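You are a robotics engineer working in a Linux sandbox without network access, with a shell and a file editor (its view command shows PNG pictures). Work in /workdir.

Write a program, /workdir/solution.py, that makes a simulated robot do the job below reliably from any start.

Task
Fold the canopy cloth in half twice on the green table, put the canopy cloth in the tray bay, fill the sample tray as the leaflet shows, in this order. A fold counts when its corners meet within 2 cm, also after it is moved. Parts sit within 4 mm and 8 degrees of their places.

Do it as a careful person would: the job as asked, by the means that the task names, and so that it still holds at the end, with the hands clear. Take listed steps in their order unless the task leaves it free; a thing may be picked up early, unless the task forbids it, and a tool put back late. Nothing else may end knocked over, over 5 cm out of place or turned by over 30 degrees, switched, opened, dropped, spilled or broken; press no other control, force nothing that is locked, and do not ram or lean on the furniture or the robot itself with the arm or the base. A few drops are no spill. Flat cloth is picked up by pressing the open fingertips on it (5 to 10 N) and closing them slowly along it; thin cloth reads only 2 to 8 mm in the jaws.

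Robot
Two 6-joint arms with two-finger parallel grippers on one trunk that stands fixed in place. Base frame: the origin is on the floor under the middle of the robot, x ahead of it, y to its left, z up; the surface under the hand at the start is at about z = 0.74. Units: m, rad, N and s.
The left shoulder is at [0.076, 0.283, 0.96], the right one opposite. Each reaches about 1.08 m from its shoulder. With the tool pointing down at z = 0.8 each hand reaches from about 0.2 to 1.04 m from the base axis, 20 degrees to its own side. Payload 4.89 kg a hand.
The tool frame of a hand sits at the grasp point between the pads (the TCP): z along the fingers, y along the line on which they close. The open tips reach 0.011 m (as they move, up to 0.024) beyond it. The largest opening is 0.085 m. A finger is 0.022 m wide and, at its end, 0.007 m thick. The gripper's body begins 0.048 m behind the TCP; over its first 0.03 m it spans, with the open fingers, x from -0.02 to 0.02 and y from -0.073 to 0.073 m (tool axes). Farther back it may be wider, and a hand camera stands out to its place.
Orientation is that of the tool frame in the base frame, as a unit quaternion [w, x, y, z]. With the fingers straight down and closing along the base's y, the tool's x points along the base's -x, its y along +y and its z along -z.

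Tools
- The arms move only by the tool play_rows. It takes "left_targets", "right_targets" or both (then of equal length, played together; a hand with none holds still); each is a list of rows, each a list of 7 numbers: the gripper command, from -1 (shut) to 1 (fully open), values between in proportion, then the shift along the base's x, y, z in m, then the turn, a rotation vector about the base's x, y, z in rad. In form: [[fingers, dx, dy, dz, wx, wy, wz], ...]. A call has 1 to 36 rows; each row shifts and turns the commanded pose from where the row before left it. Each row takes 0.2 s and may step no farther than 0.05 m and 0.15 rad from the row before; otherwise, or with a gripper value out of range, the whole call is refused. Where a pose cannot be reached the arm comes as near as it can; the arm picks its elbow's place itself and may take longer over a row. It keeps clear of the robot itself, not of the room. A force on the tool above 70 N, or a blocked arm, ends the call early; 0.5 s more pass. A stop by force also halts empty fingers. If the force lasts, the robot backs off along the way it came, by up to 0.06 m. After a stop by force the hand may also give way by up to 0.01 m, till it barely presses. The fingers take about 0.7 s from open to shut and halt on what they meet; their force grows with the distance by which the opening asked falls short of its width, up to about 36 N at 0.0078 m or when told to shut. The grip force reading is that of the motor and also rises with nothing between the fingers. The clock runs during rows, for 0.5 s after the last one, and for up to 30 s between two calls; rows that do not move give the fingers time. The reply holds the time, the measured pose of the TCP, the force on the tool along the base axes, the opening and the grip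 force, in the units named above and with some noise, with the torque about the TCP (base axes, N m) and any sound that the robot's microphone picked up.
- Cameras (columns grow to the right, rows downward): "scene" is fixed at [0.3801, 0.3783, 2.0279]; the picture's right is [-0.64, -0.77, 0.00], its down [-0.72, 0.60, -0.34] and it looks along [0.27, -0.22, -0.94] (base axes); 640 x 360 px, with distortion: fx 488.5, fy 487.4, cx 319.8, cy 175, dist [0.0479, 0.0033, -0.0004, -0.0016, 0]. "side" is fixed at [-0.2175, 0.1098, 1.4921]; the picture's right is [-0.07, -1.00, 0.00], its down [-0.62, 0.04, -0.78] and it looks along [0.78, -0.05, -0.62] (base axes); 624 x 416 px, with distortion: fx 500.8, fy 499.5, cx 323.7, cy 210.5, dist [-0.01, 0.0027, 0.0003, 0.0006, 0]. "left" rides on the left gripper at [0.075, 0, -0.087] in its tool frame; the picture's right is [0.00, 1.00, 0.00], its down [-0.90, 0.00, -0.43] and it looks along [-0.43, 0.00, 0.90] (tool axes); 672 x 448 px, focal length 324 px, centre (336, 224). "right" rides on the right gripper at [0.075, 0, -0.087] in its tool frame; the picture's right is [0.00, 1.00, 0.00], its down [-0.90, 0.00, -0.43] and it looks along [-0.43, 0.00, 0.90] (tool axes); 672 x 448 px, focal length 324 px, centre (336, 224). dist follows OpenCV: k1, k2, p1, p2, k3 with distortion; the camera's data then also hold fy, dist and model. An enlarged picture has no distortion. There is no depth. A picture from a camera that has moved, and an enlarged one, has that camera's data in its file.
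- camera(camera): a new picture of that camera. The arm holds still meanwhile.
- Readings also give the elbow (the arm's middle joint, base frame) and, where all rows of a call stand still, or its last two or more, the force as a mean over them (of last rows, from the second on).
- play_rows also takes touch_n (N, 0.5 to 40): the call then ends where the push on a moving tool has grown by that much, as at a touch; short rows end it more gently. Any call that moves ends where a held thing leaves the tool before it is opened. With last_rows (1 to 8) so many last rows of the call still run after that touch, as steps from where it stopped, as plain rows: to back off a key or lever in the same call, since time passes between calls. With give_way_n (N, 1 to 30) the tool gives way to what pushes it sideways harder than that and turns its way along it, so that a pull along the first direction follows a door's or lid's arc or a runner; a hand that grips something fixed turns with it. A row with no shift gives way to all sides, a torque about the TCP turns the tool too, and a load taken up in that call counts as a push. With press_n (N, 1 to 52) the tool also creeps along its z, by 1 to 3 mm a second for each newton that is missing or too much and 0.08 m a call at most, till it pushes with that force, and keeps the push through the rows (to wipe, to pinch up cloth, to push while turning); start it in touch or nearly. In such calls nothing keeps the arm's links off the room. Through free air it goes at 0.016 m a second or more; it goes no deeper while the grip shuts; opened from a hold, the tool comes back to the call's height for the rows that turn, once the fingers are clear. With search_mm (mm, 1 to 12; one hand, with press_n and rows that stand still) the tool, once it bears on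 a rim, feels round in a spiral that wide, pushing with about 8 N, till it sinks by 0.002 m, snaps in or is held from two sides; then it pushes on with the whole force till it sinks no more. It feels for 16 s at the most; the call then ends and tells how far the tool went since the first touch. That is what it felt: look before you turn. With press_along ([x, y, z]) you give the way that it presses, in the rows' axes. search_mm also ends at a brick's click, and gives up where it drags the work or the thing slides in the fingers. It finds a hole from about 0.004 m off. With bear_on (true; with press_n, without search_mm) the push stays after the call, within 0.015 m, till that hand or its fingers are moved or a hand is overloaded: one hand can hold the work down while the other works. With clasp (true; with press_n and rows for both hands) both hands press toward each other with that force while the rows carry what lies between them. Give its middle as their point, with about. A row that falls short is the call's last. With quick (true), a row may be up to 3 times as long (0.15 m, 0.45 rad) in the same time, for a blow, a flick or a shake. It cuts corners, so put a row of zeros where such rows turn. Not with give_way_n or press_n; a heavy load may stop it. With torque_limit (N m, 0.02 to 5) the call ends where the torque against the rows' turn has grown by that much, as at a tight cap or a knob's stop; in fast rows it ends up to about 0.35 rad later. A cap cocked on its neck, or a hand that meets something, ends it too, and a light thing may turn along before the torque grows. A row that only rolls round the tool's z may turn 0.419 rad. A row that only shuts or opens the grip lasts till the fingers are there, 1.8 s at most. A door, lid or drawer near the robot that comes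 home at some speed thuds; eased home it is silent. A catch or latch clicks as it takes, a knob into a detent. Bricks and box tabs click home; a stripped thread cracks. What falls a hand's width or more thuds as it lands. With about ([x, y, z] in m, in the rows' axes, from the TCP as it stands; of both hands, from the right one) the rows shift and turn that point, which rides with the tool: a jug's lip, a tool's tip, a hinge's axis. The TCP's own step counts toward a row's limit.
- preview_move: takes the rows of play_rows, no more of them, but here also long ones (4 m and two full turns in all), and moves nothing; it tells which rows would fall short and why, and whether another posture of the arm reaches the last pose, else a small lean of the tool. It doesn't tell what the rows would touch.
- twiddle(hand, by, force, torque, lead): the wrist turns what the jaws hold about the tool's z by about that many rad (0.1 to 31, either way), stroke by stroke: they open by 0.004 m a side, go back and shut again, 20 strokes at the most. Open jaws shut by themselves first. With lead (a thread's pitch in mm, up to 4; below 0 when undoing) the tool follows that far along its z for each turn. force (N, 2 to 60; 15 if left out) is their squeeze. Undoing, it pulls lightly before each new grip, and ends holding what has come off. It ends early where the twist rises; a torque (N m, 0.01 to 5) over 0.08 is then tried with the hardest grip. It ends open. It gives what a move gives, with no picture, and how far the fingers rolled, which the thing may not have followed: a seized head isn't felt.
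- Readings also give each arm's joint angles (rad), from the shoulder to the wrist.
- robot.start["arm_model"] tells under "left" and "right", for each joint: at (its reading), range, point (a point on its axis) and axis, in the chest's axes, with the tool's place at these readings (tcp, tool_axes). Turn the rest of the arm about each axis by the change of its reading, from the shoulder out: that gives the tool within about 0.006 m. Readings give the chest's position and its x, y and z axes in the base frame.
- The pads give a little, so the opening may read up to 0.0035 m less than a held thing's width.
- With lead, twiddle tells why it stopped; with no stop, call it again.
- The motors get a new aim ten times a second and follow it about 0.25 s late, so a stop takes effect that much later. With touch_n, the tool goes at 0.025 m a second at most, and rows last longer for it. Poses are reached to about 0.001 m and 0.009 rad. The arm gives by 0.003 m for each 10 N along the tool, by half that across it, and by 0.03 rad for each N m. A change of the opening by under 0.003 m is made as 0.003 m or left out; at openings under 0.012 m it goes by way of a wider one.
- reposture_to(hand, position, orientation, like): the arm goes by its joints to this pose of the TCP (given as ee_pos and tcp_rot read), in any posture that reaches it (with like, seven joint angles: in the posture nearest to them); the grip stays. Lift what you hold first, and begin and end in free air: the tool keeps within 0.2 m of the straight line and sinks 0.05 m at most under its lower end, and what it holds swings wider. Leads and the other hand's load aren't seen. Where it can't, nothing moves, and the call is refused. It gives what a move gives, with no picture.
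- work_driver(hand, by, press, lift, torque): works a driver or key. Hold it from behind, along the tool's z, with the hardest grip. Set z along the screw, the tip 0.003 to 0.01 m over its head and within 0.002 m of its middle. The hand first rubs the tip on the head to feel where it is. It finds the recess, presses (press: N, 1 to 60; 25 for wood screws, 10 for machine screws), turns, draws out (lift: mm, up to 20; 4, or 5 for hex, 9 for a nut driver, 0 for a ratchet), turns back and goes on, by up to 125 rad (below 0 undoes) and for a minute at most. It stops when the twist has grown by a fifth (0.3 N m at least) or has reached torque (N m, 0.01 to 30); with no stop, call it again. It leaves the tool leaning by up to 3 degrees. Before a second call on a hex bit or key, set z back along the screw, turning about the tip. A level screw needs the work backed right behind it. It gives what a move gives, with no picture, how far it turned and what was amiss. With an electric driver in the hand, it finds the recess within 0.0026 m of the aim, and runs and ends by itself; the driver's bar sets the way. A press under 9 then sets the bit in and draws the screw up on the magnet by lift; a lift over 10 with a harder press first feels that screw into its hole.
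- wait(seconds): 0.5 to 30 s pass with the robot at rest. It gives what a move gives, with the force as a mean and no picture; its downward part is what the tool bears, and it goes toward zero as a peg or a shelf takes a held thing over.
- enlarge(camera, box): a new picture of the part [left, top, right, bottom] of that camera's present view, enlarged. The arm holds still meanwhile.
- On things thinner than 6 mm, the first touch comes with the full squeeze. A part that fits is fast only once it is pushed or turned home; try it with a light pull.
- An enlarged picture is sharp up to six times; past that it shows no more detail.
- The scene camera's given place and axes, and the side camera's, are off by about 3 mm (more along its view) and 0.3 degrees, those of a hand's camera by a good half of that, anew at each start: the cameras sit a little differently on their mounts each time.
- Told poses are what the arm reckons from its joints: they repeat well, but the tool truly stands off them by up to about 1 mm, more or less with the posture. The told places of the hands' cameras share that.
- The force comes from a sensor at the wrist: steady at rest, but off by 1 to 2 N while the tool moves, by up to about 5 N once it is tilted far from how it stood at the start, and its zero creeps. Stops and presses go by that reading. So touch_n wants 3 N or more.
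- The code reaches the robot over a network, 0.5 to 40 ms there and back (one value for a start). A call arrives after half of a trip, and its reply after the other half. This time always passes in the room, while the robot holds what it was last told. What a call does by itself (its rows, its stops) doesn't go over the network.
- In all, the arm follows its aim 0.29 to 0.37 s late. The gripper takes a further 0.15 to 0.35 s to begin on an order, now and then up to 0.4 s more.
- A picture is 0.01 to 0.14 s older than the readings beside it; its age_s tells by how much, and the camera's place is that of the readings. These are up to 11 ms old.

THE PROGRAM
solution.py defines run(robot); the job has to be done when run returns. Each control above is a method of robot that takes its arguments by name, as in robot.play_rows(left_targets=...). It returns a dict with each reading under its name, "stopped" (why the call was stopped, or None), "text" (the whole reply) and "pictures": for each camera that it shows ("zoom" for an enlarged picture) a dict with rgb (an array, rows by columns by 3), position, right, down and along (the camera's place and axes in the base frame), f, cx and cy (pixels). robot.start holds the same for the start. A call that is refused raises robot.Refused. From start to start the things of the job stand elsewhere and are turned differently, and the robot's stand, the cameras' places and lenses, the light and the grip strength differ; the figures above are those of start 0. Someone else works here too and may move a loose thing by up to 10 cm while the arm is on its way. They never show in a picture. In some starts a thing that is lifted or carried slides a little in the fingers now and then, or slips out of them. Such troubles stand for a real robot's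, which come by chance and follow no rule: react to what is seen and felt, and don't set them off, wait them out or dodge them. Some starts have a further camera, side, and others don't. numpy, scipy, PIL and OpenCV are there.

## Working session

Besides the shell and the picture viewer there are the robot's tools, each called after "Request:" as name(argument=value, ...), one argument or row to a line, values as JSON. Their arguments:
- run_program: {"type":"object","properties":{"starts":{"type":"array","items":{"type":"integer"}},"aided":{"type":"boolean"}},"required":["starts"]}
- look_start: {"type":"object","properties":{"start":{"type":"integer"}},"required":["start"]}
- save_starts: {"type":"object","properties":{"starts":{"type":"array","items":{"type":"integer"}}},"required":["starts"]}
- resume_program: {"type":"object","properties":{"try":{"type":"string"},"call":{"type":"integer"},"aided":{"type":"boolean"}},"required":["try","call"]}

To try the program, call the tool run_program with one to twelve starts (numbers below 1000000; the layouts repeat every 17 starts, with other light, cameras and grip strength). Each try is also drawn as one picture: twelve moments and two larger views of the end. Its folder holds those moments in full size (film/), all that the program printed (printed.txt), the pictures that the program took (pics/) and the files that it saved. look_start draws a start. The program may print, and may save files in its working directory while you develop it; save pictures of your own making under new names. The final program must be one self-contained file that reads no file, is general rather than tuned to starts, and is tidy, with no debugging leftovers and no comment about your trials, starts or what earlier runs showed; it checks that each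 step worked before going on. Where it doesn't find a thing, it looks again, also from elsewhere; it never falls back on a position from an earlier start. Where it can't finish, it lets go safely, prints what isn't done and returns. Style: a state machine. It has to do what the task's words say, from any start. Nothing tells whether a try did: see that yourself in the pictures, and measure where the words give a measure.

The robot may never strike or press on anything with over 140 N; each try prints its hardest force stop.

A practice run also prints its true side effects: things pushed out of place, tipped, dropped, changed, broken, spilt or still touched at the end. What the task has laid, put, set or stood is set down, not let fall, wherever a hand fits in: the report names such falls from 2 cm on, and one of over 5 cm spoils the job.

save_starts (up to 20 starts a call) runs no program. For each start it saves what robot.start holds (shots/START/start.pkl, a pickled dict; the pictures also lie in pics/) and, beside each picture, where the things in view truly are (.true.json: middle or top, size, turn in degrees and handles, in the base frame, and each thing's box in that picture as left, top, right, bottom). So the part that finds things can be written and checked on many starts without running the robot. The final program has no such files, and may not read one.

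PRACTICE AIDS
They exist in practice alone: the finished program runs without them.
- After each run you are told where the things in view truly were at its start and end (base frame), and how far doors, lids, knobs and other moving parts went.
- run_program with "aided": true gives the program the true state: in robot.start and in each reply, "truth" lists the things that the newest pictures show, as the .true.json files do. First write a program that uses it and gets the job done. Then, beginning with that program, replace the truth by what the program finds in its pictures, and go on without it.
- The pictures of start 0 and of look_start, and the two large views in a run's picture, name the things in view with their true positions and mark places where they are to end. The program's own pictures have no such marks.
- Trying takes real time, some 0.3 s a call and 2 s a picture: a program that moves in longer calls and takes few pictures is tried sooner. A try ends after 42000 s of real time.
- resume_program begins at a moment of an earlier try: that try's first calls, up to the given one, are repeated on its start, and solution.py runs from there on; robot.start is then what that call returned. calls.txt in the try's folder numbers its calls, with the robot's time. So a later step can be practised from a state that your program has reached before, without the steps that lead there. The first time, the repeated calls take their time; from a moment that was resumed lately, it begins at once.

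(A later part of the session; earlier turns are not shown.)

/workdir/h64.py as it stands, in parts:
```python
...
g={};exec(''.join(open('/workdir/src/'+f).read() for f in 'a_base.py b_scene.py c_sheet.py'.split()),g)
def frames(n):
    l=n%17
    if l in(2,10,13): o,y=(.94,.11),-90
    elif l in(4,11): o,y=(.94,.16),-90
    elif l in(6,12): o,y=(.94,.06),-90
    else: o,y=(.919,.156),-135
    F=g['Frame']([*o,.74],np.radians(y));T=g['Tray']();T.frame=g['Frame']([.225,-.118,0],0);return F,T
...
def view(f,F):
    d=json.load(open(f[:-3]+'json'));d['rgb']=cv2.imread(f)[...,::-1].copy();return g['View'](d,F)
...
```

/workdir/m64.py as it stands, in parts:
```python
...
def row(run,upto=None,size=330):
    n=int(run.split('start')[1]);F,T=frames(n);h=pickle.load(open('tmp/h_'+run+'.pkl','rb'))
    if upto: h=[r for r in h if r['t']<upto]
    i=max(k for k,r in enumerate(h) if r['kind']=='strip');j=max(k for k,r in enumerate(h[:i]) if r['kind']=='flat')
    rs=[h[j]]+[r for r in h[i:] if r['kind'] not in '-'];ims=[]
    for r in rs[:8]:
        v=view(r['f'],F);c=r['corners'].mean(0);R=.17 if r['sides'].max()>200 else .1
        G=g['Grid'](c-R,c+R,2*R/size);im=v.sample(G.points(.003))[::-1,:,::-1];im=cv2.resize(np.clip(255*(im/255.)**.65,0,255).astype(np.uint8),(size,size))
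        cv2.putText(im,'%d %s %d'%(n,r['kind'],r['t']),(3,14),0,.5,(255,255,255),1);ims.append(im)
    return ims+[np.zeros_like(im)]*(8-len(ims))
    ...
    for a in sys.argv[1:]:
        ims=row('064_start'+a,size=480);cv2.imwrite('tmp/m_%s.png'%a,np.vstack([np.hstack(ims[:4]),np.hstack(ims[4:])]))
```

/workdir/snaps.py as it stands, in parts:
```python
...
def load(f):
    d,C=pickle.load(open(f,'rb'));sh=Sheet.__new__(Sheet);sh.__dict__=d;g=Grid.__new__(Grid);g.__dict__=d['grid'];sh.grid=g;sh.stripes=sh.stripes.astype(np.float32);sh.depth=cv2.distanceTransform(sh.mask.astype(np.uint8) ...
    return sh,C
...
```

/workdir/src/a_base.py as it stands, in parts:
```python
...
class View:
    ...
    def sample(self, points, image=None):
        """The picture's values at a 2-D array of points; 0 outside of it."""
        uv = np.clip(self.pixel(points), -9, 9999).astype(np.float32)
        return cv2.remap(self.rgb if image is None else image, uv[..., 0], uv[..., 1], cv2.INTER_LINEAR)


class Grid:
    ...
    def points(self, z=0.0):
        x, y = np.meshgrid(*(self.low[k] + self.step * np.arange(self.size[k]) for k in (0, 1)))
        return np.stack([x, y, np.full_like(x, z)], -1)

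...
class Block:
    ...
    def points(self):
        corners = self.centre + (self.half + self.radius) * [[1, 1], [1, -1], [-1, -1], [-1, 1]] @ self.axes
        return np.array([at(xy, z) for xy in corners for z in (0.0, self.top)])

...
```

View /workdir/tmp/m_980.png

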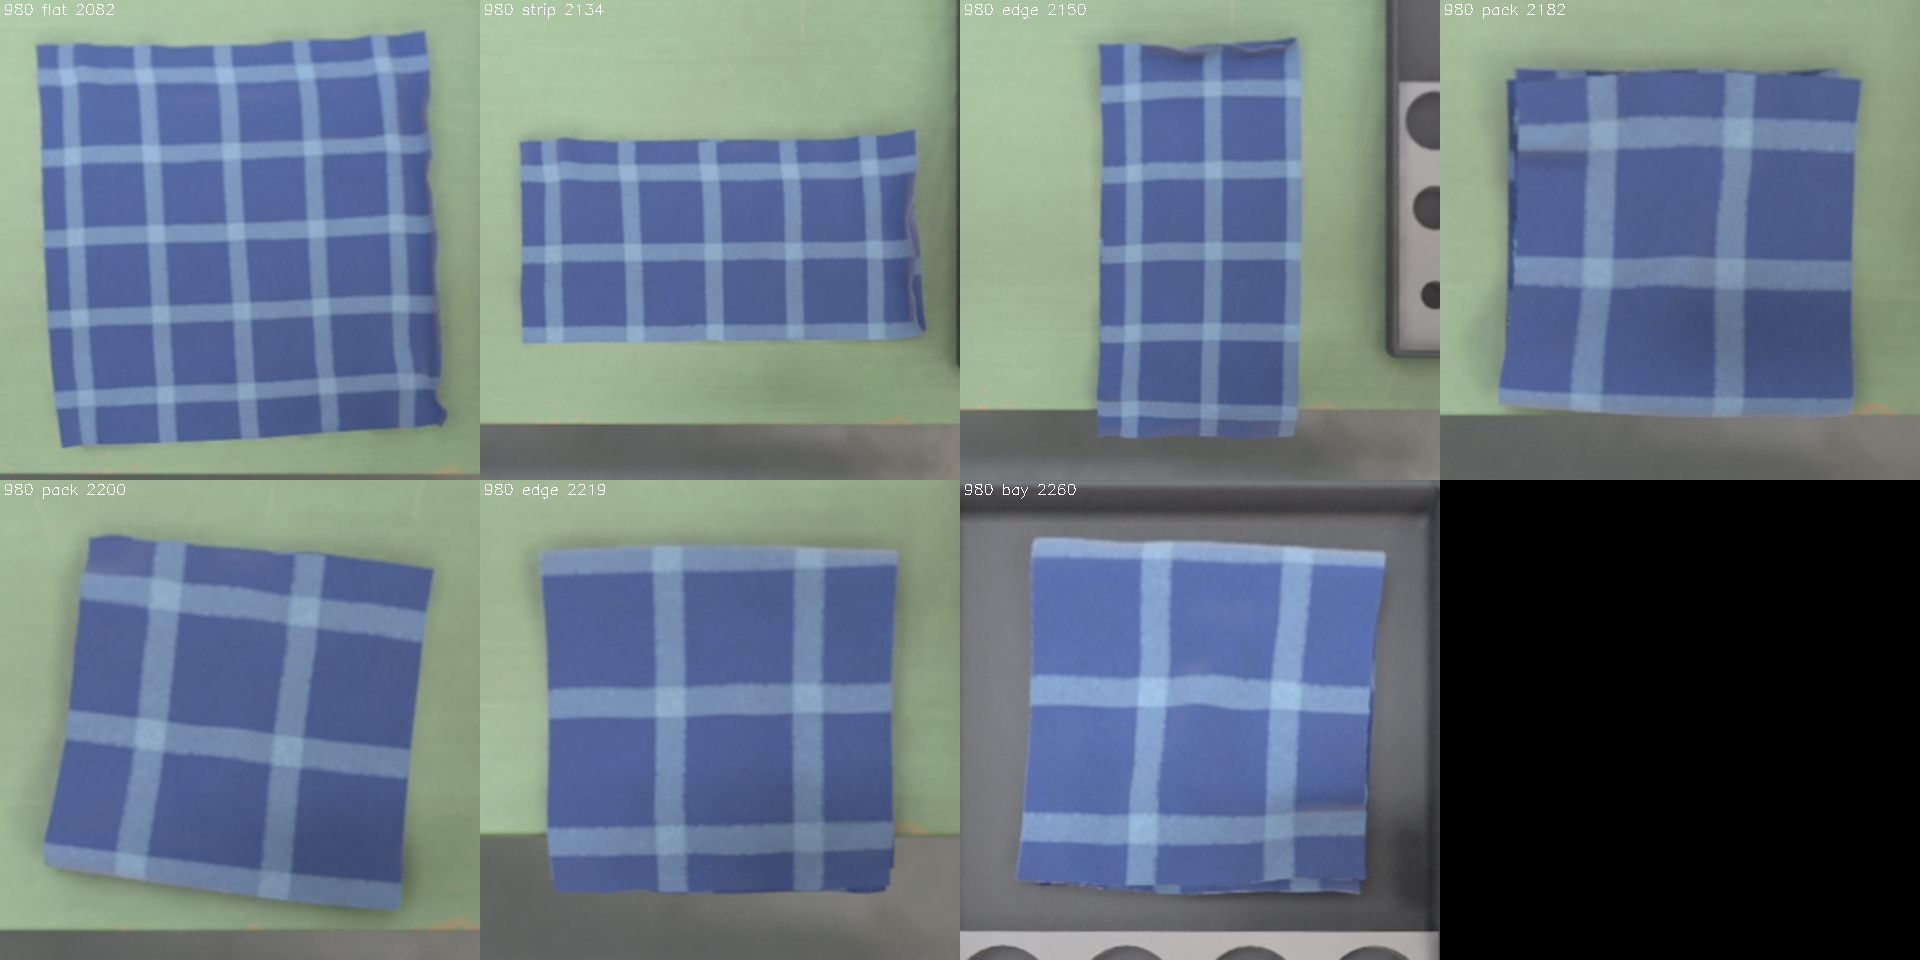

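View /workdir/tmp/m_984.png

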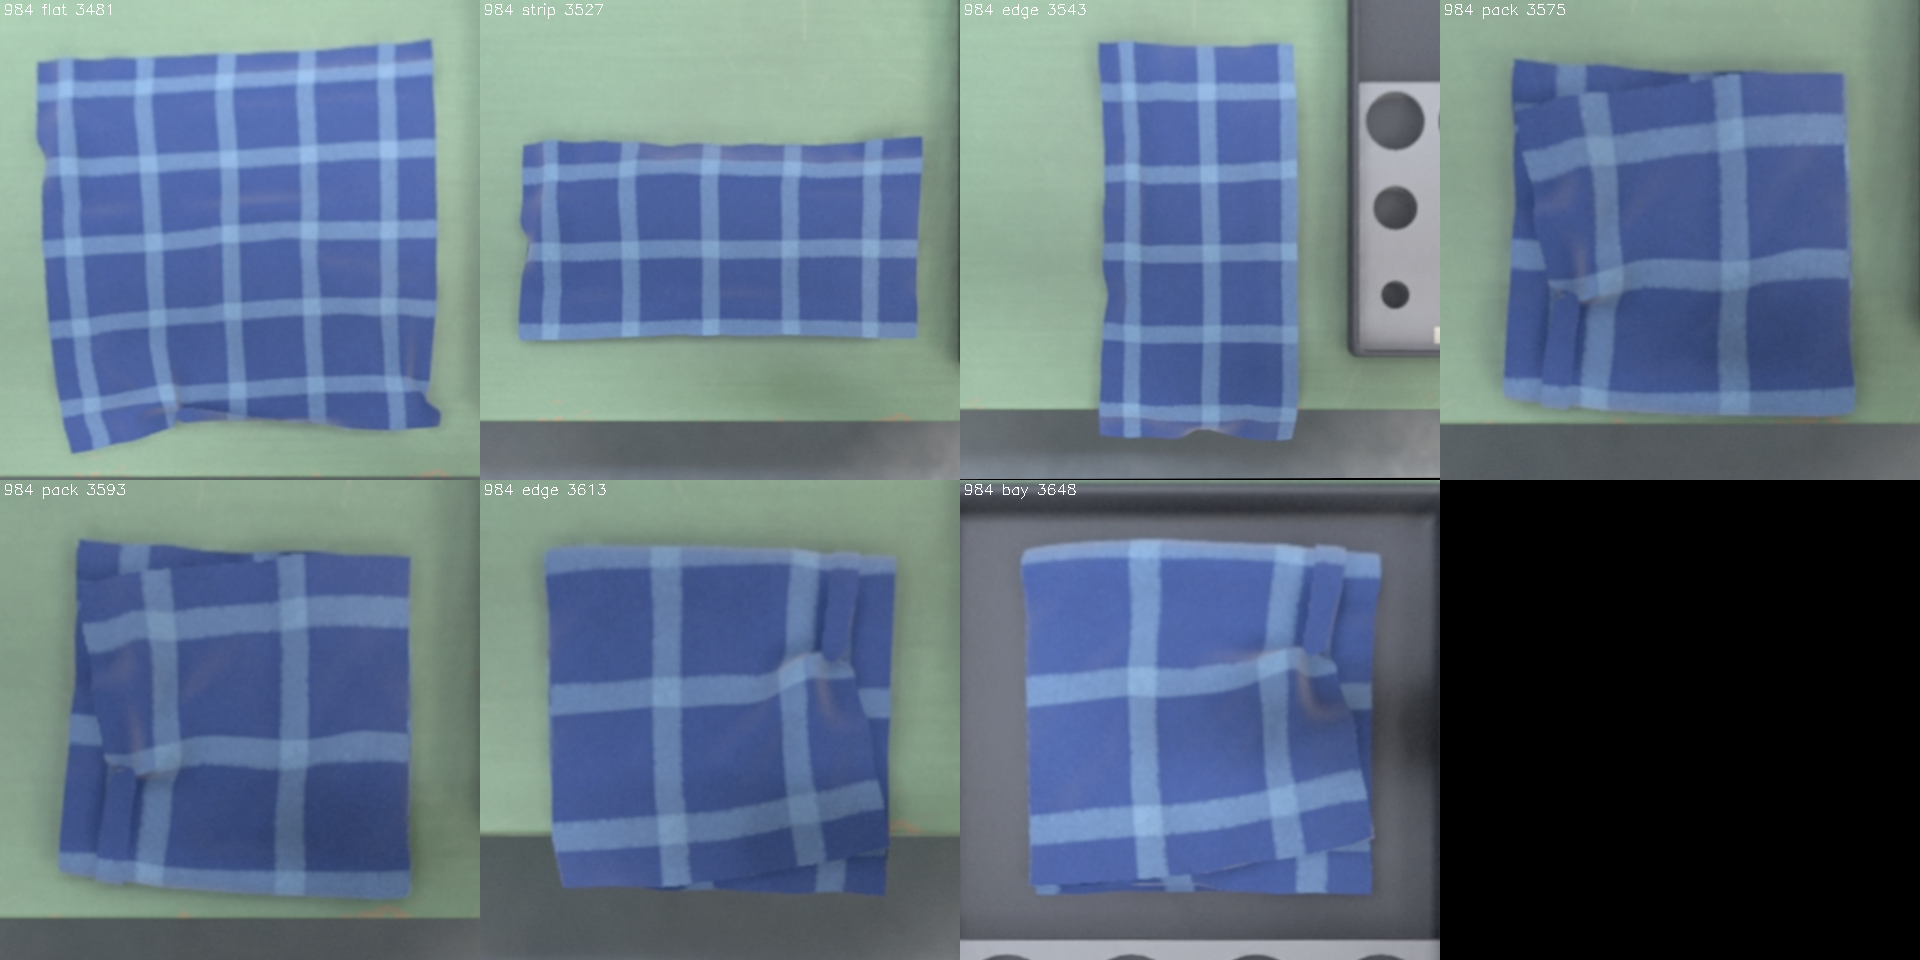

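View /workdir/tmp/m_987.png

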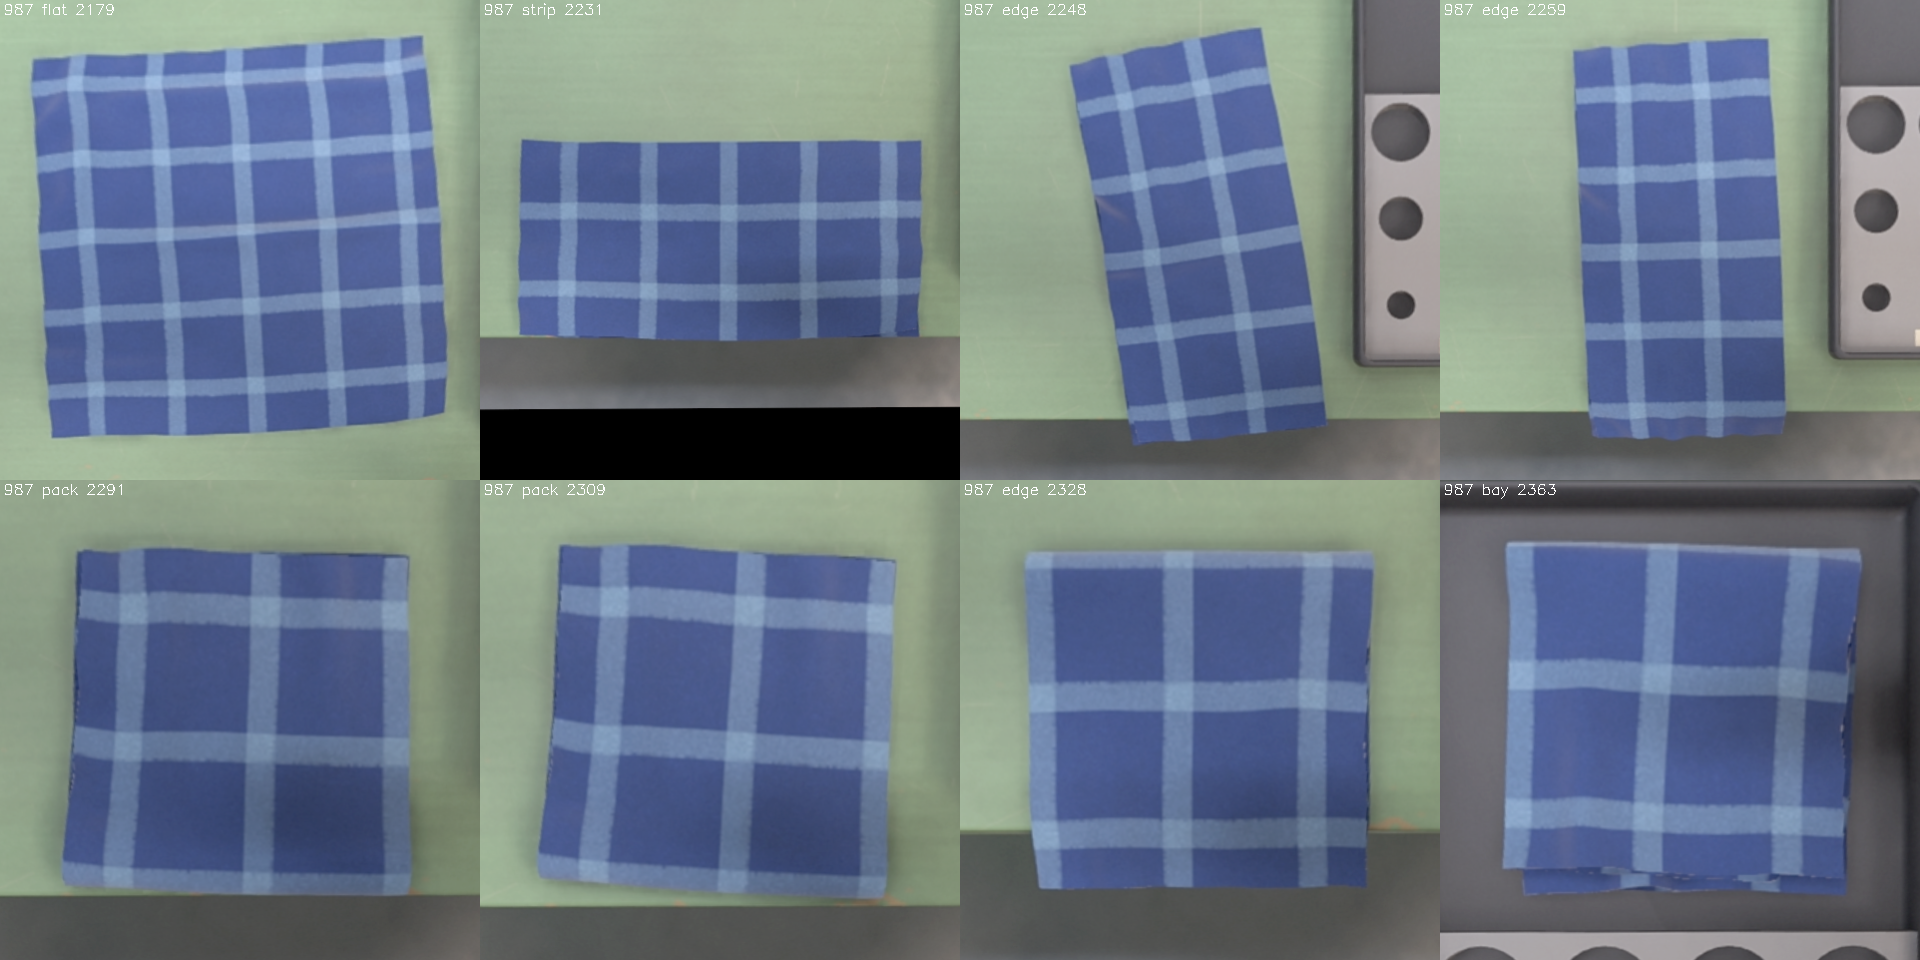

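```bash
cd /workdir; ls runs | sed 's/_start.*//' | uniq -c | tr '\n' ' '; echo; for d in runs/05[5-9]*; do echo -n "$(basename $d):$(ls $d/pics 2>/dev/null | wc -l) "; done; echo
cat > m65.py <<'E'
from h64 import *
rows=[]
for p in sorted(glob.glob('tmp/h_064*.pkl')):
    n=int(p[-7:-4]);F,T=frames(n);h=[r for r in pickle.load(open(p,'rb')) if r['kind']!='-']
    S=[k for k,r in enumerate(h) if r['kind']=='strip']
    for i,e in zip(S,S[1:]+[None]):
        seg=h[i:e];P=[r for r in seg if r['kind']=='pack'];B=[r for r in seg if r['kind']=='bay']
        ims=[]
        for r in [h[i-1],P[0],P[1]]+B[-1:]:
            size=240;v=view(r['f'],F);c=r['corners'].mean(0);R=.17 if r['sides'].max()>200 else .095
            G=g['Grid'](c-R,c+R,2*R/size);im=v.sample(G.points(.003))[::-1,:,::-1];im=cv2.resize(np.clip(255*(im/255.)**.65,0,255).astype(np.uint8),(size,size))
            cv2.putText(im,'%d %s %d'%(n,r['kind'],r['t']),(3,14),0,.5,(255,255,255),1);ims.append(im)
        rows.append((e is None,np.hstack(ims+[np.zeros_like(im)]*(4-len(ims)))))
for name,f in(('rej',False),('acc',True)):
    r=[im for a,im in rows if a==f];r+=[np.zeros_like(r[0])]*(len(r)%2)
    cv2.imwrite('tmp/m_%s.png'%name,np.vstack([np.hstack(r[k:k+2]) for k in range(0,len(r),2)]))
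E
python m65.py
```

```text
      2 002       1 003       1 004       3 005       1 006       6 007       1 008       1 009       1 010       1 011       1 012       1 013       1 014       1 015       1 016       6 017       1 018       1 019       6 021      12 022       1 023       1 024       1 025       1 026       1 027       1 028       6 029      12 030      12 031       1 032       1 033       1 034       1 035       1 036      12 037       1 038      12 039       1 040       1 041      12 042      12 043       1 044       1 045       1 046      12 047       1 048       1 049       1 050       1 051      12 052       1 053       1 054      12 055      12 056       4 057       4 058      12 059      12 060      12 061      12 062       9 063      12 064 
055_start918:0 055_start919:0 055_start920:0 055_start921:0 055_start922:0 055_start923:0 055_start924:0 055_start925:0 055_start926:0 055_start927:0 055_start928:0 055_start929:0 056_start930:0 056_start931:0 056_start932:0 056_start933:0 056_start934:0 056_start935:0 056_start936:0 056_start937:0 056_start938:0 056_start939:0 056_start940:0 056_start941:0 057_start0:0 057_start13:0 057_start2:0 057_start5:0 058_start13:0 058_start2:0 058_start5:0 058_start6:0 059_start942:0 059_start943:0 059_start944:0 059_start945:0 059_start946:0 059_start947:0 059_start948:0 059_start949:0 059_start950:0 059_start951:0 059_start952:0 059_start953:0 
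```

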